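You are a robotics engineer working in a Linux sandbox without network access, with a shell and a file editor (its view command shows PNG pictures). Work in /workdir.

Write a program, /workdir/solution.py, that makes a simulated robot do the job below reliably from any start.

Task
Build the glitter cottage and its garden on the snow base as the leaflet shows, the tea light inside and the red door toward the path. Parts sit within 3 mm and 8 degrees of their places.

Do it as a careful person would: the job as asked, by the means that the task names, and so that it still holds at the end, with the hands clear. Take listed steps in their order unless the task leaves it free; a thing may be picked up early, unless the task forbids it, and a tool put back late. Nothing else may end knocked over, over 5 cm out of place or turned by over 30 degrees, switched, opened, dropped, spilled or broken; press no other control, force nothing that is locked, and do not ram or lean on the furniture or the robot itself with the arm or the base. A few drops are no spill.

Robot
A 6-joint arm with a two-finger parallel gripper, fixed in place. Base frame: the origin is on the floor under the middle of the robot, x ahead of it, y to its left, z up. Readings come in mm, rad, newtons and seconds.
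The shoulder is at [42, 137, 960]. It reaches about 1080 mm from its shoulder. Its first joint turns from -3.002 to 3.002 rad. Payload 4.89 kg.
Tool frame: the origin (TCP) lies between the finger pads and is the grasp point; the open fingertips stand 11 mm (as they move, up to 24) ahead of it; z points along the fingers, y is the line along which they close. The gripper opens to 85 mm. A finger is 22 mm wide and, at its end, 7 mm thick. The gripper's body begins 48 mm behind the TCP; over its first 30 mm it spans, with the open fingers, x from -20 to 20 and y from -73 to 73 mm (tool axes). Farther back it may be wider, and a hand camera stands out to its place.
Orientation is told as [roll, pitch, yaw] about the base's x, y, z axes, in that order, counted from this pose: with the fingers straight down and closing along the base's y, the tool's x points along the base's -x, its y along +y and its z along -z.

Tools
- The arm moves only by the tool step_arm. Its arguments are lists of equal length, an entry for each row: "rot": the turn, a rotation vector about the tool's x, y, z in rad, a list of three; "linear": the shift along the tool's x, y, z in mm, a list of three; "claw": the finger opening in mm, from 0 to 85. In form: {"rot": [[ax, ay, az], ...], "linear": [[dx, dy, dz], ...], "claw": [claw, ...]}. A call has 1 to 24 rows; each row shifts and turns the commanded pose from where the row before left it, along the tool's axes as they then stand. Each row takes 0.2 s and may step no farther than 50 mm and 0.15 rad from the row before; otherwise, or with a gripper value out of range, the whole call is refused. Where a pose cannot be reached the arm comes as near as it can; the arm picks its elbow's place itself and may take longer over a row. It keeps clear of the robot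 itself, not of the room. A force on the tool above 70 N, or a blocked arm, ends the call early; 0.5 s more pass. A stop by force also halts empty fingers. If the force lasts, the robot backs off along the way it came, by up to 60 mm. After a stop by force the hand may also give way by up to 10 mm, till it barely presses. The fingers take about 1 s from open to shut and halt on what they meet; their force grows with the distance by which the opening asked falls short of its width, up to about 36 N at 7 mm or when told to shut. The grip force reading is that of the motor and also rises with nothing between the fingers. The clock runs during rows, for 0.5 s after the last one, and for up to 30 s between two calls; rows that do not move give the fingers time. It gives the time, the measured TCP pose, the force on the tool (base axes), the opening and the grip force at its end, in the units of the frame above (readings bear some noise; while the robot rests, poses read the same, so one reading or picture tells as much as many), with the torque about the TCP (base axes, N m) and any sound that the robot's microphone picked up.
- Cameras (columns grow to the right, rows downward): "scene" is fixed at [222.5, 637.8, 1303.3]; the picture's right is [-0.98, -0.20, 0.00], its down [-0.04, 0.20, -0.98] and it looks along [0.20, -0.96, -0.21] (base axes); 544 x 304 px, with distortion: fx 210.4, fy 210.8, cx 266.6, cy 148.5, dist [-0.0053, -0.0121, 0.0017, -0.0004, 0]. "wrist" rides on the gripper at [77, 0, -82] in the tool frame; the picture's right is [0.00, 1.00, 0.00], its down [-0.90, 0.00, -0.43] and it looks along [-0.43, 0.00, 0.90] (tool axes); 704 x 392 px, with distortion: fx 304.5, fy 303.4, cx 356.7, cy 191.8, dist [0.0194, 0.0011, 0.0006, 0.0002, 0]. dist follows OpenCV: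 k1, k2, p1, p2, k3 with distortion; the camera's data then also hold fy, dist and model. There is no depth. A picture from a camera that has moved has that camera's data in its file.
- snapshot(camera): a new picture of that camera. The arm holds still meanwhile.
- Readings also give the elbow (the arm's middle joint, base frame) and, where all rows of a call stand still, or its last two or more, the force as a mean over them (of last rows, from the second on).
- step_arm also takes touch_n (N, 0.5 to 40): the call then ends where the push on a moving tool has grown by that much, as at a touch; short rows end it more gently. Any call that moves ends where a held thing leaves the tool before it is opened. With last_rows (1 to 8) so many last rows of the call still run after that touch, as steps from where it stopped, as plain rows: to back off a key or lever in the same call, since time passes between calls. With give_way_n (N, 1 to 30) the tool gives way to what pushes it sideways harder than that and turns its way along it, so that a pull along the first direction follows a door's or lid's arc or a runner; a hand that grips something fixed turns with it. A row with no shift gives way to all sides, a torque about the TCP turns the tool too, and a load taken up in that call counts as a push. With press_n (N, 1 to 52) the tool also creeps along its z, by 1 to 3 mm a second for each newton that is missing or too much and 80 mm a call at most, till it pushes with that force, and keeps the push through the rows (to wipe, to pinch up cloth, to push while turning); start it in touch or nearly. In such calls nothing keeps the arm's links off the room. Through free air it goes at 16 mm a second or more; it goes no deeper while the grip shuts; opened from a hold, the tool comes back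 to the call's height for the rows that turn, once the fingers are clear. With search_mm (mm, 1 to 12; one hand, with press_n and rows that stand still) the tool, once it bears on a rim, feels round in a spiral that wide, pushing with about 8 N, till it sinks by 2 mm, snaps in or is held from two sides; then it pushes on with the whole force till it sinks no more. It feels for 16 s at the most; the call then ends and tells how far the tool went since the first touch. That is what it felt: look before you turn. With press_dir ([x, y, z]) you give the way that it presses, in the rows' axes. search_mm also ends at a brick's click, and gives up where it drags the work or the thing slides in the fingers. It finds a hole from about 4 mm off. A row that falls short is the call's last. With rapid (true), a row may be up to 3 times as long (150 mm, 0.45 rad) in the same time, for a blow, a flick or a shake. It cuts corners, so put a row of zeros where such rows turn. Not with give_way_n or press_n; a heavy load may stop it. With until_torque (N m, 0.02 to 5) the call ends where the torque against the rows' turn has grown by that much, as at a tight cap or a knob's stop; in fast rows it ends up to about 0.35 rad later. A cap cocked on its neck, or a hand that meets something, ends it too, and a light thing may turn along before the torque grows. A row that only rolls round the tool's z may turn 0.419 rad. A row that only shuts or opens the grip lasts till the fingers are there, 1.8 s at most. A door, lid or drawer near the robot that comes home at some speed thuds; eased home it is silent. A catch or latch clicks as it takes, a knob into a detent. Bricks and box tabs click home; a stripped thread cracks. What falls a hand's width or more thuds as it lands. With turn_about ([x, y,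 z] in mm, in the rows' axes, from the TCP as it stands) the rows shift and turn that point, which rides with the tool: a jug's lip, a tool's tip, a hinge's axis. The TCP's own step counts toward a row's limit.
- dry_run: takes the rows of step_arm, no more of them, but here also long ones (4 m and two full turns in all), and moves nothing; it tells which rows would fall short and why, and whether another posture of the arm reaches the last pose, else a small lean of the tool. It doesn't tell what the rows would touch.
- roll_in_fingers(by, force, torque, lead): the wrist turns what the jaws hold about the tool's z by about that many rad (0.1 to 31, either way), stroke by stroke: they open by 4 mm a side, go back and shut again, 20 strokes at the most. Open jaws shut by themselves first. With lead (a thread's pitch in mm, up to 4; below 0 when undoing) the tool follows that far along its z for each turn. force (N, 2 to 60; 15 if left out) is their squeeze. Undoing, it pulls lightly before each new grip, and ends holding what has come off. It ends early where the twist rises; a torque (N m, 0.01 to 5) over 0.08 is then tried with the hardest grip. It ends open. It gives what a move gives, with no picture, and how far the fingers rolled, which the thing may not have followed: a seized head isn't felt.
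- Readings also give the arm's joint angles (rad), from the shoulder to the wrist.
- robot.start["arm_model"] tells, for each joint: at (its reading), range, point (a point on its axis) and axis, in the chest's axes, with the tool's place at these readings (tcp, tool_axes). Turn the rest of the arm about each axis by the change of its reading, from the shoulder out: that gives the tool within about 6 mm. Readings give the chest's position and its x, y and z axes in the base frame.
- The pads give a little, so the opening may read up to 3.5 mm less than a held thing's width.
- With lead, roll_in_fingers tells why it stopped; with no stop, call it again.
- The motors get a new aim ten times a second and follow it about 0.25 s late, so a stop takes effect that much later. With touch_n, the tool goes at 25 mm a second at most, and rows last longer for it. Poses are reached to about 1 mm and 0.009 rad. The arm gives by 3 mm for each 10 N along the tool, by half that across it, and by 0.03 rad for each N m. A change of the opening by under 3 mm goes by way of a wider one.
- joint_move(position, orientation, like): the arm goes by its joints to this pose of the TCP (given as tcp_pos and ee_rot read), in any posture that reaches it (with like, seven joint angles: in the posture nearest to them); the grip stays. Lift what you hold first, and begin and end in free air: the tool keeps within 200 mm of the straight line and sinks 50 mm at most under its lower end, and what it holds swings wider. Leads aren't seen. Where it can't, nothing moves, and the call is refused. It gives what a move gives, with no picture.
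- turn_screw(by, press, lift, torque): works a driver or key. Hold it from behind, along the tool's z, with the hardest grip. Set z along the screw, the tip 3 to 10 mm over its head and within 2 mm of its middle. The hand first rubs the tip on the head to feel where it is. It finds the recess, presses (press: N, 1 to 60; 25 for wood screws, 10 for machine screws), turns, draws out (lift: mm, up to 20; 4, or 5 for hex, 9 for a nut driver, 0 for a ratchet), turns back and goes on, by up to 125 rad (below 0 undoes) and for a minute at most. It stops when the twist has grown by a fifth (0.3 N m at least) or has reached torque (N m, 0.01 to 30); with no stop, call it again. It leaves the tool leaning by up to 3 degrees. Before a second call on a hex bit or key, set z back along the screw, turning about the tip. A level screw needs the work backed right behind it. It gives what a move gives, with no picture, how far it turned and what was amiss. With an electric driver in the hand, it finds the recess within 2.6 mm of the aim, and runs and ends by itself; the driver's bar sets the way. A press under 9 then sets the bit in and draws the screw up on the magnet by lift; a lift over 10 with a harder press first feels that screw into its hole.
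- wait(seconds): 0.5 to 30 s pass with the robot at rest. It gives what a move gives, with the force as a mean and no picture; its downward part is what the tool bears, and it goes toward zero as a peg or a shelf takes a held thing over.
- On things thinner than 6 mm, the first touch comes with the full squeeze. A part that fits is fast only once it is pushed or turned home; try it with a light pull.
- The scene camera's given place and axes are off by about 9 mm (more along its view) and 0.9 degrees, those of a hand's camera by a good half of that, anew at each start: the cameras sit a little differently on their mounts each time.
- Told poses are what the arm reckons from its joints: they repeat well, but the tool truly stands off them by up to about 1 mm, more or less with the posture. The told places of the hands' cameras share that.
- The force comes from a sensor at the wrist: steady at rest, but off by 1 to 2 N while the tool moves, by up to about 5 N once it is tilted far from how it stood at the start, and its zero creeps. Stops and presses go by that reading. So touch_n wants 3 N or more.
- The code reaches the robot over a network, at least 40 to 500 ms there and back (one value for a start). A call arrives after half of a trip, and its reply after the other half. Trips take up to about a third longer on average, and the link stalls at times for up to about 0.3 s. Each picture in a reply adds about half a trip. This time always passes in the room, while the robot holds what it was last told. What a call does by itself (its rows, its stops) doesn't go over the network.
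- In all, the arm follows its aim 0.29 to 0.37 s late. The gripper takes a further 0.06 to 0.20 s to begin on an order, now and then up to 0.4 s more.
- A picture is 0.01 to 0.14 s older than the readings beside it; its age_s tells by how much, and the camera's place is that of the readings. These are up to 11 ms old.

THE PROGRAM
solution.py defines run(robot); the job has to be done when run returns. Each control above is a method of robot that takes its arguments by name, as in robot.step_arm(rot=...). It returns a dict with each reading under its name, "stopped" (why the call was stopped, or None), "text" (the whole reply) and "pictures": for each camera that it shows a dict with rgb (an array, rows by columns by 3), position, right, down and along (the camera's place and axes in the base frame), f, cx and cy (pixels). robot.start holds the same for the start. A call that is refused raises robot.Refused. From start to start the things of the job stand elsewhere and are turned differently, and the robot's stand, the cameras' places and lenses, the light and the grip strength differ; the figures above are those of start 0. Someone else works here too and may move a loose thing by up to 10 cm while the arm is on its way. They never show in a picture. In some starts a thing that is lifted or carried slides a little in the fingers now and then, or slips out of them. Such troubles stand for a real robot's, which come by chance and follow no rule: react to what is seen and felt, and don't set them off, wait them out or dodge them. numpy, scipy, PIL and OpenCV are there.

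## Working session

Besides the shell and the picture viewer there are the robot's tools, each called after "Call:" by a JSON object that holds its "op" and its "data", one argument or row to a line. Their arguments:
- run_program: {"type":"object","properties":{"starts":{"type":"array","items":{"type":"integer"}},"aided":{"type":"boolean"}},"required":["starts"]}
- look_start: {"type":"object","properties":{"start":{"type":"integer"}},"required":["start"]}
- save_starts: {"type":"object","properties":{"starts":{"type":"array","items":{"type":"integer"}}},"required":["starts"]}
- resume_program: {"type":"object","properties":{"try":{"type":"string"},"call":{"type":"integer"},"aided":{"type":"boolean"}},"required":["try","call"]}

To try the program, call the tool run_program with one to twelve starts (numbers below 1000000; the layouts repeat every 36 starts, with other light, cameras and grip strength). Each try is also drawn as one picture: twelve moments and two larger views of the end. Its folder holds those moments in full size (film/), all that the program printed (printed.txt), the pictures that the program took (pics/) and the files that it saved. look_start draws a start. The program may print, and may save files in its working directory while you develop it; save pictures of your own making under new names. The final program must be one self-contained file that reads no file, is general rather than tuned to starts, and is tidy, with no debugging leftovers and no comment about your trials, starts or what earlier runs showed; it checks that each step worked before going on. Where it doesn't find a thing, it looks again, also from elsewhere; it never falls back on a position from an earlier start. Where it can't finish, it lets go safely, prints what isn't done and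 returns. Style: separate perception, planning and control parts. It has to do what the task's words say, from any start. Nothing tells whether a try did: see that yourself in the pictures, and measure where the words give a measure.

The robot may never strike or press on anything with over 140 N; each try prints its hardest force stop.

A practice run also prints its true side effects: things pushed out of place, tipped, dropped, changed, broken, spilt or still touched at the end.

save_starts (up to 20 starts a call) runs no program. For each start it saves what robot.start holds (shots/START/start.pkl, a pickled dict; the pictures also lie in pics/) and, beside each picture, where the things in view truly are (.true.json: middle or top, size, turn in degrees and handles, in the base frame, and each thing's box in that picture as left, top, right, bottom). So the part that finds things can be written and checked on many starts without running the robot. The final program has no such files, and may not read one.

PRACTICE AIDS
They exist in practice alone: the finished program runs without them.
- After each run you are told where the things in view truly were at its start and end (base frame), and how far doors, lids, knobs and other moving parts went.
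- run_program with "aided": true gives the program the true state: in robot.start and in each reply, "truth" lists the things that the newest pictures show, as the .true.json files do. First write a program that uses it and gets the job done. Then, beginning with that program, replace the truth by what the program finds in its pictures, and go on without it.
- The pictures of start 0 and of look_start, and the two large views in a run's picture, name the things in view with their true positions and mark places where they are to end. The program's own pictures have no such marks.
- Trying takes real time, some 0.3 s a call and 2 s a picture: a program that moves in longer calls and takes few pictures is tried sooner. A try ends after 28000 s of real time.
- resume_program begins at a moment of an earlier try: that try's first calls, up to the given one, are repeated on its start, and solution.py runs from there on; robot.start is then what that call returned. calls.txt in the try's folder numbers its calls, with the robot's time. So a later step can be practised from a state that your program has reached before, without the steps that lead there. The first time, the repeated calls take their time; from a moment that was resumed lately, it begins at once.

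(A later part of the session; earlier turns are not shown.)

Call:
{"op": "run_program", "data": {
  "starts": [3,6,8,16,24,12,0,35],
  "aided": true
}}

```text
start 3: the program ran to its end; ended at 798 s after 423 calls; force stops 0; side effects: none; picture: runs/018_start3/film.png
truly, at the start (base frame, mm): snow base middle [714.0, -151.0, 757.0], turned -88.0 degrees; door gable middle [728.0, 80.0, 805.0], turned -96.0 degrees; window gable middle [776.0, 76.0, 805.0], turned -96.0 degrees; side wall middle [644.0, 89.0, 784.0], turned -96.0 degrees; picket fence middle [555.0, 98.0, 773.0], turned -96.0 degrees; side wall middle [687.0, 84.0, 784.0], turned -96.0 degrees; picket fence middle [599.0, 93.0, 773.0], turned -96.0 degrees; snowy roof middle [666.0, -350.0, 785.0], turned -76.0 degrees; battery tea light middle [565.0, -302.0, 767.0], turned -44.0 degrees; green brush tree middle [794.0, -449.0, 783.0], turned -148.0 degrees; green brush tree middle [763.0, -298.0, 783.0], turned -90.0 degrees; cream brush tree middle [714.0, -471.0, 783.0], turned -83.0 degrees; toy snowman middle [554.0, -106.0, 777.0], turned -173.0 degrees; toy lantern post middle [539.0, -420.0, 782.0], turned -93.0 degrees; slotted drying rack middle [665.0, 87.0, 758.0], turned -96.0 degrees; cottage leaflet middle [909.0, -160.0, 883.0], turned -90.0 degrees
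truly, at the end (base frame, mm): snow base middle [714.0, -151.0, 757.0], turned -88.0 degrees; door gable middle [711.0, -151.0, 804.0], turned -88.0 degrees; side wall middle [741.0, -115.0, 793.0], turned 2.0 degrees; picket fence middle [648.0, -211.0, 772.0], turned 92.0 degrees; side wall middle [743.0, -185.0, 793.0], turned 2.0 degrees; picket fence middle [644.0, -95.0, 772.0], turned 92.0 degrees; snowy roof middle [741.0, -150.0, 847.0], turned 91.0 degrees; green brush tree middle [767.0, -235.0, 790.0], turned 14.0 degrees; green brush tree middle [762.0, -64.0, 790.0], turned -179.0 degrees; cream brush tree middle [690.0, -76.0, 790.0], turned -51.0 degrees; toy snowman middle [697.0, -231.0, 784.0], turned -91.0 degrees; toy lantern post middle [673.0, -122.0, 789.0], turned -51.0 degrees; cottage leaflet middle [909.0, -160.0, 883.0], turned -90.0 degrees
cpu 42

start 6: the program ran to its end; ended at 325 s after 110 calls; force stops 1, the hardest at 70 N; side effects: none; picture: runs/018_start6/film.png
truly, at the start (base frame, mm): snow base middle [962.0, 77.0, 757.0], turned -89.0 degrees; door gable middle [968.0, 295.0, 805.0], turned -81.0 degrees; window gable middle [1016.0, 303.0, 805.0], turned -81.0 degrees; side wall middle [885.0, 281.0, 784.0], turned -81.0 degrees; picket fence middle [797.0, 266.0, 773.0], turned -81.0 degrees; side wall middle [928.0, 288.0, 784.0], turned -81.0 degrees; picket fence middle [841.0, 274.0, 773.0], turned -81.0 degrees; snowy roof middle [932.0, -124.0, 785.0], turned 55.0 degrees; battery tea light middle [801.0, -83.0, 767.0], turned 49.0 degrees; green brush tree middle [831.0, -14.0, 783.0], turned 36.0 degrees; green brush tree middle [834.0, -247.0, 783.0], turned 165.0 degrees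; cream brush tree middle [910.0, -267.0, 783.0], turned 7.0 degrees; toy snowman middle [806.0, 116.0, 777.0], turned -36.0 degrees; toy lantern post middle [830.0, -201.0, 782.0], turned -115.0 degrees
truly, at the end (base frame, mm): snow base middle [928.0, 85.0, 757.0], turned -100.0 degrees; door gable middle [968.0, 295.0, 805.0], turned -81.0 degrees; window gable middle [1016.0, 303.0, 805.0], turned -81.0 degrees; side wall middle [885.0, 281.0, 784.0], turned -81.0 degrees; picket fence middle [797.0, 266.0, 773.0], turned -81.0 degrees; side wall middle [928.0, 288.0, 784.0], turned -81.0 degrees; picket fence middle [841.0, 274.0, 773.0], turned -81.0 degrees; snowy roof middle [932.0, -124.0, 785.0], turned 55.0 degrees; battery tea light middle [801.0, -83.0, 767.0], turned 49.0 degrees; green brush tree middle [815.0, 355.0, 783.0], turned -34.0 degrees; toy snowman middle [806.0, 116.0, 777.0], turned -36.0 degrees; cottage leaflet middle [1159.0, 90.0, 883.0], turned -90.0 degrees; slotted drying rack middle [906.0, 284.0, 758.0], turned -81.0 degrees
        ^^^^^^^^^^^^^^^^^^^^^^^^^^^^^^^^^^^^^^^^^^^^
KeyboardInterrupt: too many troubles

cpu 89

start 8: the program ran to its end; ended at 246 s after 107 calls; force stops 0; side effects: none; picture: runs/018_start8/film.png
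truly, at the start (base frame, mm): snow base middle [892.0, 62.0, 757.0], turned -172.0 degrees; door gable middle [962.0, 285.0, 805.0], turned -98.0 degrees; window gable middle [1009.0, 278.0, 805.0], turned -98.0 degrees; side wall middle [878.0, 297.0, 784.0], turned -98.0 degrees; picket fence middle [790.0, 309.0, 773.0], turned -98.0 degrees; side wall middle [921.0, 290.0, 784.0], turned -98.0 degrees; picket fence middle [833.0, 303.0, 773.0], turned -98.0 degrees; snowy roof middle [1014.0, -272.0, 785.0], turned -13.0 degrees; battery tea light middle [883.0, -269.0, 767.0], turned 141.0 degrees; green brush tree middle [840.0, -141.0, 783.0], turned -22.0 degrees; green brush tree middle [870.0, -88.0, 783.0], turned 106.0 degrees; cream brush tree middle [810.0, -206.0, 783.0], turned -40.0 degrees; toy snowman middle [893.0, -150.0, 777.0], turned 124.0 degrees; toy lantern post middle [945.0, -173.0, 782.0], turned -95.0 degrees
truly, at the end (base frame, mm): snow base middle [899.0, 83.0, 757.0], turned -173.0 degrees; door gable middle [962.0, 285.0, 805.0], turned -98.0 degrees; window gable middle [1009.0, 278.0, 805.0], turned -98.0 degrees; side wall middle [878.0, 297.0, 784.0], turned -98.0 degrees; picket fence middle [790.0, 309.0, 773.0], turned -98.0 degrees; side wall middle [921.0, 290.0, 784.0], turned -98.0 degrees; picket fence middle [833.0, 303.0, 773.0], turned -98.0 degrees; snowy roof middle [1014.0, -272.0, 785.0], turned -13.0 degrees; battery tea light middle [883.0, -269.0, 767.0], turned 141.0 degrees; green brush tree middle [840.0, -141.0, 783.0], turned -22.0 degrees; green brush tree middle [870.0, -88.0, 783.0], turned 106.0 degrees; cream brush tree middle [810.0, -206.0, 783.0], turned -40.0 degrees; toy snowman middle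 [893.0, -150.0, 777.0], turned 124.0 degrees; toy lantern post middle [945.0, -173.0, 782.0], turned -95.0 degrees; slotted drying rack middle [899.0, 294.0, 758.0], turned -98.0 degrees; cottage leaflet middle [1159.0, 40.0, 883.0], turned -90.0 degrees
        ^^^^^^^^^^^^^^^^^^^^^^^^^^^^^^^^^^^^^^^^^^^^
KeyboardInterrupt: too many troubles

cpu 58

start 16: the program ran to its end; ended at 1050 s after 586 calls; force stops 0; side effects: none; picture: runs/018_start16/film.png
truly, at the start (base frame, mm): snow base middle [950.0, 26.0, 757.0], turned -82.0 degrees; door gable middle [982.0, 238.0, 805.0], turned -88.0 degrees; window gable middle [1029.0, 240.0, 805.0], turned -88.0 degrees; side wall middle [897.0, 234.0, 784.0], turned -88.0 degrees; picket fence middle [808.0, 231.0, 773.0], turned -88.0 degrees; side wall middle [941.0, 236.0, 784.0], turned -88.0 degrees; picket fence middle [852.0, 232.0, 773.0], turned -88.0 degrees; snowy roof middle [1036.0, -307.0, 785.0], turned 155.0 degrees; battery tea light middle [864.0, -282.0, 767.0], turned -89.0 degrees; green brush tree middle [800.0, -321.0, 783.0], turned -22.0 degrees; green brush tree middle [790.0, -29.0, 783.0], turned 34.0 degrees; cream brush tree middle [835.0, -128.0, 783.0], turned -34.0 degrees; toy snowman middle [930.0, -156.0, 777.0], turned 122.0 degrees; toy lantern post middle [869.0, -183.0, 782.0], turned -113.0 degrees
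truly, at the end (base frame, mm): snow base middle [888.0, 27.0, 757.0], turned -76.0 degrees; door gable middle [885.0, 26.0, 804.0], turned -76.0 degrees; window gable middle [944.0, 40.0, 804.0], turned 104.0 degrees; side wall middle [907.0, 67.0, 793.0], turned 14.0 degrees; picket fence middle [808.0, 66.0, 772.0], turned -76.0 degrees; side wall middle [923.0, -1.0, 793.0], turned -167.0 degrees; snowy roof middle [915.0, 33.0, 847.0], turned 103.0 degrees; green brush tree middle [957.0, -44.0, 790.0], turned 132.0 degrees; green brush tree middle [916.0, 121.0, 790.0], turned -41.0 degrees; cream brush tree middle [849.0, 94.0, 790.0], turned -41.0 degrees; toy snowman middle [888.0, -56.0, 784.0], turned -80.0 degrees; cottage leaflet middle [1159.0, -10.0, 883.0], turned -90.0 degrees
cpu 87

start 24: the program ran to its end; ended at 315 s after 109 calls; force stops 0; side effects: none; picture: runs/018_start24/film.png
truly, at the start (base frame, mm): snow base middle [892.0, 112.0, 757.0], turned 115.0 degrees; door gable middle [981.0, 329.0, 805.0], turned -91.0 degrees; side wall middle [897.0, 330.0, 784.0], turned -91.0 degrees; picket fence middle [808.0, 331.0, 773.0], turned -91.0 degrees; side wall middle [941.0, 330.0, 784.0], turned -91.0 degrees; picket fence middle [852.0, 331.0, 773.0], turned -91.0 degrees; snowy roof middle [1011.0, -213.0, 785.0], turned 33.0 degrees; battery tea light middle [931.0, -87.0, 767.0], turned -130.0 degrees; green brush tree middle [833.0, -204.0, 783.0], turned 86.0 degrees; green brush tree middle [799.0, -265.0, 783.0], turned -149.0 degrees; cream brush tree middle [881.0, -220.0, 783.0], turned -56.0 degrees; toy snowman middle [794.0, -66.0, 777.0], turned -57.0 degrees; toy lantern post middle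 [813.0, -139.0, 782.0], turned -78.0 degrees
truly, at the end (base frame, mm): snow base middle [887.0, 121.0, 757.0], turned 114.0 degrees; door gable middle [981.0, 329.0, 805.0], turned -91.0 degrees; side wall middle [897.0, 330.0, 784.0], turned -91.0 degrees; picket fence middle [808.0, 331.0, 773.0], turned -91.0 degrees; side wall middle [941.0, 330.0, 784.0], turned -91.0 degrees; picket fence middle [852.0, 331.0, 773.0], turned -91.0 degrees; snowy roof middle [1011.0, -213.0, 785.0], turned 33.0 degrees; battery tea light middle [931.0, -87.0, 767.0], turned -130.0 degrees; green brush tree middle [833.0, -204.0, 783.0], turned 86.0 degrees; green brush tree middle [799.0, -265.0, 783.0], turned -149.0 degrees; cream brush tree middle [881.0, -220.0, 783.0], turned -56.0 degrees; toy snowman middle [794.0, -66.0, 777.0], turned -57.0 degrees; toy lantern post middle [813.0, -139.0, 782.0], turned -78.0 degrees; slotted drying rack middle [918.0, 330.0, 758.0], turned -91.0 degrees; cottage leaflet middle [1159.0, 90.0, 883.0], turned -90.0 degrees
        ^^^^^^^^^^^^^^^^^^^^^^^^^^^^^^^^^^^^^^^^^^^^
KeyboardInterrupt: too many troubles

cpu 72

start 12: the program ran to its end; ended at 490 s after 234 calls; force stops 0; side effects: none; picture: runs/018_start12/film.png
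truly, at the start (base frame, mm): snow base middle [862.0, 112.0, 757.0], turned -6.0 degrees; door gable middle [938.0, 301.0, 805.0], turned -91.0 degrees; window gable middle [986.0, 301.0, 805.0], turned -91.0 degrees; side wall middle [853.0, 303.0, 784.0], turned -91.0 degrees; picket fence middle [764.0, 304.0, 773.0], turned -91.0 degrees; side wall middle [897.0, 302.0, 784.0], turned -91.0 degrees; picket fence middle [808.0, 303.0, 773.0], turned -91.0 degrees; snowy roof middle [1012.0, -189.0, 785.0], turned -157.0 degrees; battery tea light middle [838.0, -90.0, 767.0], turned 147.0 degrees; green brush tree middle [941.0, -62.0, 783.0], turned -17.0 degrees; green brush tree middle [801.0, -200.0, 783.0], turned -154.0 degrees; cream brush tree middle [868.0, -30.0, 783.0], turned -60.0 degrees; toy snowman middle [854.0, -186.0, 777.0], turned 165.0 degrees; toy lantern post middle [761.0, -154.0, 782.0], turned -106.0 degrees
truly, at the end (base frame, mm): snow base middle [862.0, 112.0, 757.0], turned -6.0 degrees; door gable middle [910.0, 315.0, 805.0], turned -92.0 degrees; window gable middle [867.0, 169.0, 804.0], turned 174.0 degrees; side wall middle [824.0, 314.0, 784.0], turned -92.0 degrees; picket fence middle [736.0, 317.0, 773.0], turned -92.0 degrees; side wall middle [868.0, 313.0, 784.0], turned -92.0 degrees; picket fence middle [780.0, 316.0, 773.0], turned -92.0 degrees; snowy roof middle [1012.0, -189.0, 785.0], turned -157.0 degrees; battery tea light middle [864.0, 140.0, 774.0], turned 141.0 degrees; green brush tree middle [941.0, -62.0, 783.0], turned -17.0 degrees; green brush tree middle [801.0, -200.0, 783.0], turned -154.0 degrees; cream brush tree middle [868.0, -30.0, 783.0], turned -60.0 degrees; toy snowman middle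 [854.0, -186.0, 777.0], turned 165.0 degrees; toy lantern post middle [761.0, -154.0, 782.0], turned -106.0 degrees; slotted drying rack middle [846.0, 314.0, 758.0], turned -92.0 degrees; cottage leaflet middle [1110.0, 106.0, 883.0], turned -90.0 degrees
        ^^^^^^^^^^^^^^^^^^^^^^^^^^^^^^^^^^^^^^^^^^^^
KeyboardInterrupt: too many troubles

cpu 55

start 0: the program ran to its end; ended at 954 s after 483 calls; force stops 0; side effects: none; picture: runs/018_start0/film.png
truly, at the start (base frame, mm): snow base middle [851.0, 66.0, 757.0], turned -89.0 degrees; door gable middle [863.0, 272.0, 805.0], turned -83.0 degrees; window gable middle [910.0, 278.0, 805.0], turned -83.0 degrees; side wall middle [778.0, 262.0, 784.0], turned -83.0 degrees; picket fence middle [690.0, 252.0, 773.0], turned -83.0 degrees; side wall middle [822.0, 267.0, 784.0], turned -83.0 degrees; picket fence middle [734.0, 257.0, 773.0], turned -83.0 degrees; snowy roof middle [933.0, -265.0, 785.0], turned 56.0 degrees; battery tea light middle [805.0, -287.0, 767.0], turned 24.0 degrees; green brush tree middle [711.0, 150.0, 783.0], turned 36.0 degrees; green brush tree middle [707.0, -159.0, 783.0], turned -12.0 degrees; cream brush tree middle [798.0, -232.0, 783.0], turned 101.0 degrees; toy snowman middle [802.0, -144.0, 777.0], turned -104.0 degrees; toy lantern post middle [715.0, -87.0, 782.0], turned -122.0 degrees
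truly, at the end (base frame, mm): snow base middle [852.0, 67.0, 757.0], turned -88.0 degrees; door gable middle [849.0, 67.0, 804.0], turned -88.0 degrees; window gable middle [910.0, 69.0, 804.0], turned -88.0 degrees; side wall middle [879.0, 103.0, 793.0], turned 2.0 degrees; picket fence middle [782.0, 123.0, 772.0], turned -88.0 degrees; side wall middle [881.0, 33.0, 793.0], turned 2.0 degrees; picket fence middle [786.0, 7.0, 772.0], turned 92.0 degrees; snowy roof middle [879.0, 68.0, 847.0], turned 92.0 degrees; green brush tree middle [900.0, 153.0, 790.0], turned -71.0 degrees; green brush tree middle [905.0, -17.0, 790.0], turned -180.0 degrees; cream brush tree middle [828.0, 142.0, 790.0], turned 142.0 degrees; toy snowman middle [835.0, -13.0, 784.0], turned -91.0 degrees; toy lantern post middle [811.0, 96.0, 789.0], turned -110.0 degrees; cottage leaflet middle [1059.0, 40.0, 883.0], turned -90.0 degrees
cpu 84

start 35: the program ran to its end; ended at 1204 s after 609 calls; force stops 0; side effects: none; picture: runs/018_start35/film.png
truly, at the start (base frame, mm): snow base middle [900.0, -10.0, 757.0], turned -90.0 degrees; door gable middle [937.0, 262.0, 805.0], turned -92.0 degrees; window gable middle [984.0, 260.0, 805.0], turned -92.0 degrees; side wall middle [852.0, 264.0, 784.0], turned -92.0 degrees; picket fence middle [763.0, 268.0, 773.0], turned -92.0 degrees; side wall middle [896.0, 263.0, 784.0], turned -92.0 degrees; picket fence middle [807.0, 266.0, 773.0], turned -92.0 degrees; snowy roof middle [873.0, -345.0, 785.0], turned 169.0 degrees; battery tea light middle [751.0, -307.0, 767.0], turned 65.0 degrees; green brush tree middle [906.0, -233.0, 783.0], turned -88.0 degrees; green brush tree middle [960.0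, -183.0, 783.0], turned 168.0 degrees; cream brush tree middle [738.0, -12.0, 783.0], turned 113.0 degrees; toy snowman middle [819.0, -180.0, 777.0], turned -137.0 degrees; toy lantern post middle [745.0, -130.0, 782.0], turned -95.0 degrees
truly, at the end (base frame, mm): snow base middle [900.0, -11.0, 757.0], turned -90.0 degrees; door gable middle [898.0, -11.0, 804.0], turned -90.0 degrees; window gable middle [958.0, -11.0, 804.0], turned 90.0 degrees; side wall middle [929.0, 24.0, 793.0], turned 0.0 degrees; picket fence middle [832.0, 46.0, 772.0], turned -90.0 degrees; side wall middle [929.0, -46.0, 793.0], turned 0.0 degrees; picket fence middle [832.0, -70.0, 772.0], turned 90.0 degrees; snowy roof middle [928.0, -11.0, 847.0], turned -90.0 degrees; green brush tree middle [951.0, 74.0, 790.0], turned -178.0 degrees; green brush tree middle [951.0, -96.0, 790.0], turned -92.0 degrees; cream brush tree middle [879.0, 63.0, 790.0], turned 43.0 degrees; toy snowman middle [881.0, -91.0, 784.0], turned -94.0 degrees; toy lantern post middle [860.0, 19.0, 789.0], turned -85.0 degrees; cottage leaflet middle [1109.0, -10.0, 883.0], turned -90.0 degrees
cpu 138
```

```bash
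cd /workdir && ls && wc -l src/*.py dev/*.py && timeout 100 python dev/brief.py 018
```

```text
dev
pics
runs
shots
solution.py
src
start0
view
   149 src/00_head.py
   419 src/10_kit.py
   118 src/20_view.py
   217 src/25_fit.py
    68 src/30_table.py
   125 src/35_search.py
   347 src/40_scene.py
    70 src/50_kin.py
   148 src/55_plan.py
   259 src/60_task.py
    95 src/70_arm.py
   127 src/75_cell.py
   214 src/78_hands.py
   111 src/80_job.py
    74 dev/ba0.py
    25 dev/brief.py
     7 dev/calls.py
    20 dev/col0.py
    49 dev/common.py
     9 dev/ed.py
    20 dev/events.py
    11 dev/exp_scene.py
    27 dev/exp_survey.py
    19 dev/fine.py
     8 dev/fine2.py
    10 dev/lay.py
    19 dev/leaf.py
    36 dev/lib0.py
    36 dev/lib1.py
    29 dev/meas.py
    11 dev/meas2.py
    26 dev/ortho.py
     7 dev/pics.py
    27 dev/reach.py
    41 dev/replay.py
     8 dev/restate.py
    25 dev/scn.py
    26 dev/shapefit.py
    19 dev/sheet.py
    44 dev/sim.py
     8 dev/snap.py
    24 dev/st.py
    19 dev/t1.py
    12 dev/t10.py
    13 dev/t11.py
    20 dev/t12.py
    12 dev/t13.py
    32 dev/t2.py
    15 dev/t20.py
     9 dev/t21.py
    10 dev/t22.py
    53 dev/t23.py
     7 dev/t24.py
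    19 dev/t3.py
    18 dev/t4.py
     6 dev/t5.py
    23 dev/t6.py
    15 dev/t7.py
    19 dev/t8.py
    13 dev/t9.py
     9 dev/tk.py
    44 dev/wrap.py
  3500 total
##### 018_start0
 cal 0.98 |19 TL <stage light> p20 odd@31:584 TROUBLE@31(something on the table has moved) <stage light> p20 fl1.76/-3.43 |87 WG SLID@97 TROUBLE@100(the window gable did not come up as it should) refit?@142:0.41 |142 DG |176 SW |202 SW SLID@211 TROUBLE@214(the side wall did not come up as it should) SLID@231 TROUBLE@234(the side wall did not come up as it should) |271 ro p40 odd@282:82 |291 GT p10 |321 GT p10 |344 CT p20 |368 la p10 |394 sn |421 fe |447 fe |474 en t936.40
##### 018_start3
 cal 0.99 |19 TL |58 WG |90 DG |117 SW |150 SW |178 ro |202 GT p10 |231 GT p10 |253 CT p10 |282 la p10 |307 sn |338 fe |380 fe |414 en t780.00
##### 018_start6
 cal 0.98 |17 TL <stage tree> odd@28:238 TROUBLE@28(something on the table has moved) <stage tree> <slide snow base (-1.05 -43.68 0.27 | -0 -2 -245)> !!@61 stopped in row 4: the held thing left the tool; the comma..now the measured one None refit?@62:0.17 TROUBLE@62(the snow base is not where it was) <slide snow base (1.82 -10.95 -1.20 | 5 0 -160)> !!@77 stopped in row 3: the force on the tool passed its limit ..now the measured one None TROUBLE@79(stopped in row 3: the force on the tool passed its limit at 70 N (the ) <slide snow base (1.20 -11.00 0.48 | 2 -2 -146)> TROUBLE@93(stopped in row 8: the force on the tool changed by as much as was aske) <slide snow base (-8.96 -38.98 -0.18 | 3 -2 -149)> !!@109 stopped in row 3: the held thing left the tool; the comma..now the measured one None refit?@110:0.10 TROUBLE@110(the snow base is not where it was) TRACE@110
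##### 018_start8
 cal 0.98 |18 TL <slide snow base (21.42 -12.89 0.04 | -0 0 0)> !!@36 stopped in row 3: the held thing left the tool; the comma..now the measured one None refit?@37:0.13 TROUBLE@37(the snow base is not where it was) <slide snow base (27.24 -14.86 0.36 | 3 1 5)> !!@55 stopped in row 3: the held thing left the tool; the comma..now the measured one None refit?@56:0.11 TROUBLE@56(the snow base is not where it was) <slide snow base (22.09 -7.03 1.53 | 3 -2 41)> !!@72 stopped in row 3: the held thing left the tool; the comma..now the measured one None refit?@73:0.21 TROUBLE@73(the snow base is not where it was) <slide snow base (28.23 -5.80 0.44 | 2 1 41)> !!@89 stopped in row 3: the held thing left the tool; the comma..now the measured one None refit?@90:0.37 TROUBLE@90(the snow base is not where it was) <slide snow base (18.38 -0.85 0.46 | 2 2 32)> !!@106 stopped in row 3: the held thing left the tool; the comma..now the measured one None refit?@107:0.08 TROUBLE@107(the snow base is not where it was) TRACE@107
##### 018_start12
 cal 0.98 |18 TL |53 WG <slide rack (-10.79 -27.99 0.12 | 0 -0 -0)> fl3.26/-3.47 p40 odd@66:842 TROUBLE@66(something on the table has moved) p40 odd@88:141 JAM@111 JAM@123 JAM@132 |154 DG p10 SLID@163 TROUBLE@168(the door gable did not come up as it should) p10 SLID@186 TROUBLE@191(the door gable did not come up as it should) p10 SLID@207 TROUBLE@212(the door gable did not come up as it should) p10 SLID@229 TROUBLE@234(the door gable did not come up as it should) TRACE@234
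##### 018_start16
 cal 0.98 |20 TL <slide snow base (-12.65 -21.56 0.00 | 0 0 122)> !!@37 stopped in row 3: the held thing left the tool; the comma..now the measured one None refit?@38:0.12 TROUBLE@38(the snow base is not where it was) <slide snow base (-8.46 -9.46 -0.37 | -2 -2 70)> <slide snow base (-0.95 -1.11 -0.23 | 3 -0 22)> refit?@66:0.19 TROUBLE@66(the snow base is not where it was) <slide snow base (8.29 -14.67 0.54 | -1 -2 22)> refit?@77:0.16 TROUBLE@77(the snow base is not where it was) p10 !!@95 stopped in row 18: the held thing left the tool; the comm..now the measured one None TROUBLE@95(the tea light slipped out of the fingers) p5 |136 WG <slide rack (0.00 0.00 0.00 | 0 0 -436)> fl3.26/-2.93 p40 |176 DG p20 |202 SW <slide rack (0.37 0.11 -0.45 | 9 2 433)> fl3.26/-3.07 |261 SW p10 SLID@273 |306 ro p40 fl2.69/-2.03 |329 GT p10 |365 GT p20 |401 CT p10 |434 la p10 |472 sn |508 fe |540 fe |578 en t1035.80
##### 018_start24
 cal 0.98 |17 TL <slide snow base (18.44 16.88 0.05 | -0 -0 -0)> !!@35 stopped in row 4: the held thing left the tool; the comma..now the measured one None refit?@36:0.13 TROUBLE@36(the snow base is not where it was) <slide snow base (15.02 16.58 -0.72 | -2 2 26)> !!@54 stopped in row 4: the held thing left the tool; the comma..now the measured one None refit?@55:0.11 TROUBLE@55(the snow base is not where it was) <slide snow base (7.37 20.66 -0.76 | -2 -0 29)> !!@72 stopped in row 4: the held thing left the tool; the comma..now the measured one None refit?@73:0.12 TROUBLE@73(the snow base is not where it was) <slide snow base (8.99 21.02 -1.06 | -8 2 38)> !!@90 stopped in row 3: the held thing left the tool; the comma..now the measured one None refit?@91:0.24 TROUBLE@91(the snow base is not where it was) <slide snow base (5.09 10.29 -0.24 | 1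 -1 9)> !!@108 stopped in row 4: the held thing left the tool; the comma..now the measured one None refit?@109:0.18 TROUBLE@109(the snow base is not where it was) TRACE@109
##### 018_start35
 cal 0.98 |19 TL p10 |64 WG <stage gable> p10 <stage gable> p20 <stage gable> p20 odd@129:124 JAM@142 JAM@150 <stage gable> p20 SLID@170 JAM@185 JAM@199 TROUBLE@210(the arm finds no way to bring the window gable to its place) <stage gable> p20 TROUBLE@246(the arm finds no way to bring the window gable to its place) <slide rack (0.88 -29.99 0.01 | 0 0 -0)> fl3.26/-2.62 p30 |289 DG <slide rack (-0.14 29.40 -1.39 | 1 6 -2)> fl3.26/-2.95 p20 |334 SW |368 SW |393 ro p30 |413 GT p10 |446 GT p10 |469 CT p10 |492 la p10 |516 sn |543 fe |569 fe |600 en t1186.40
```

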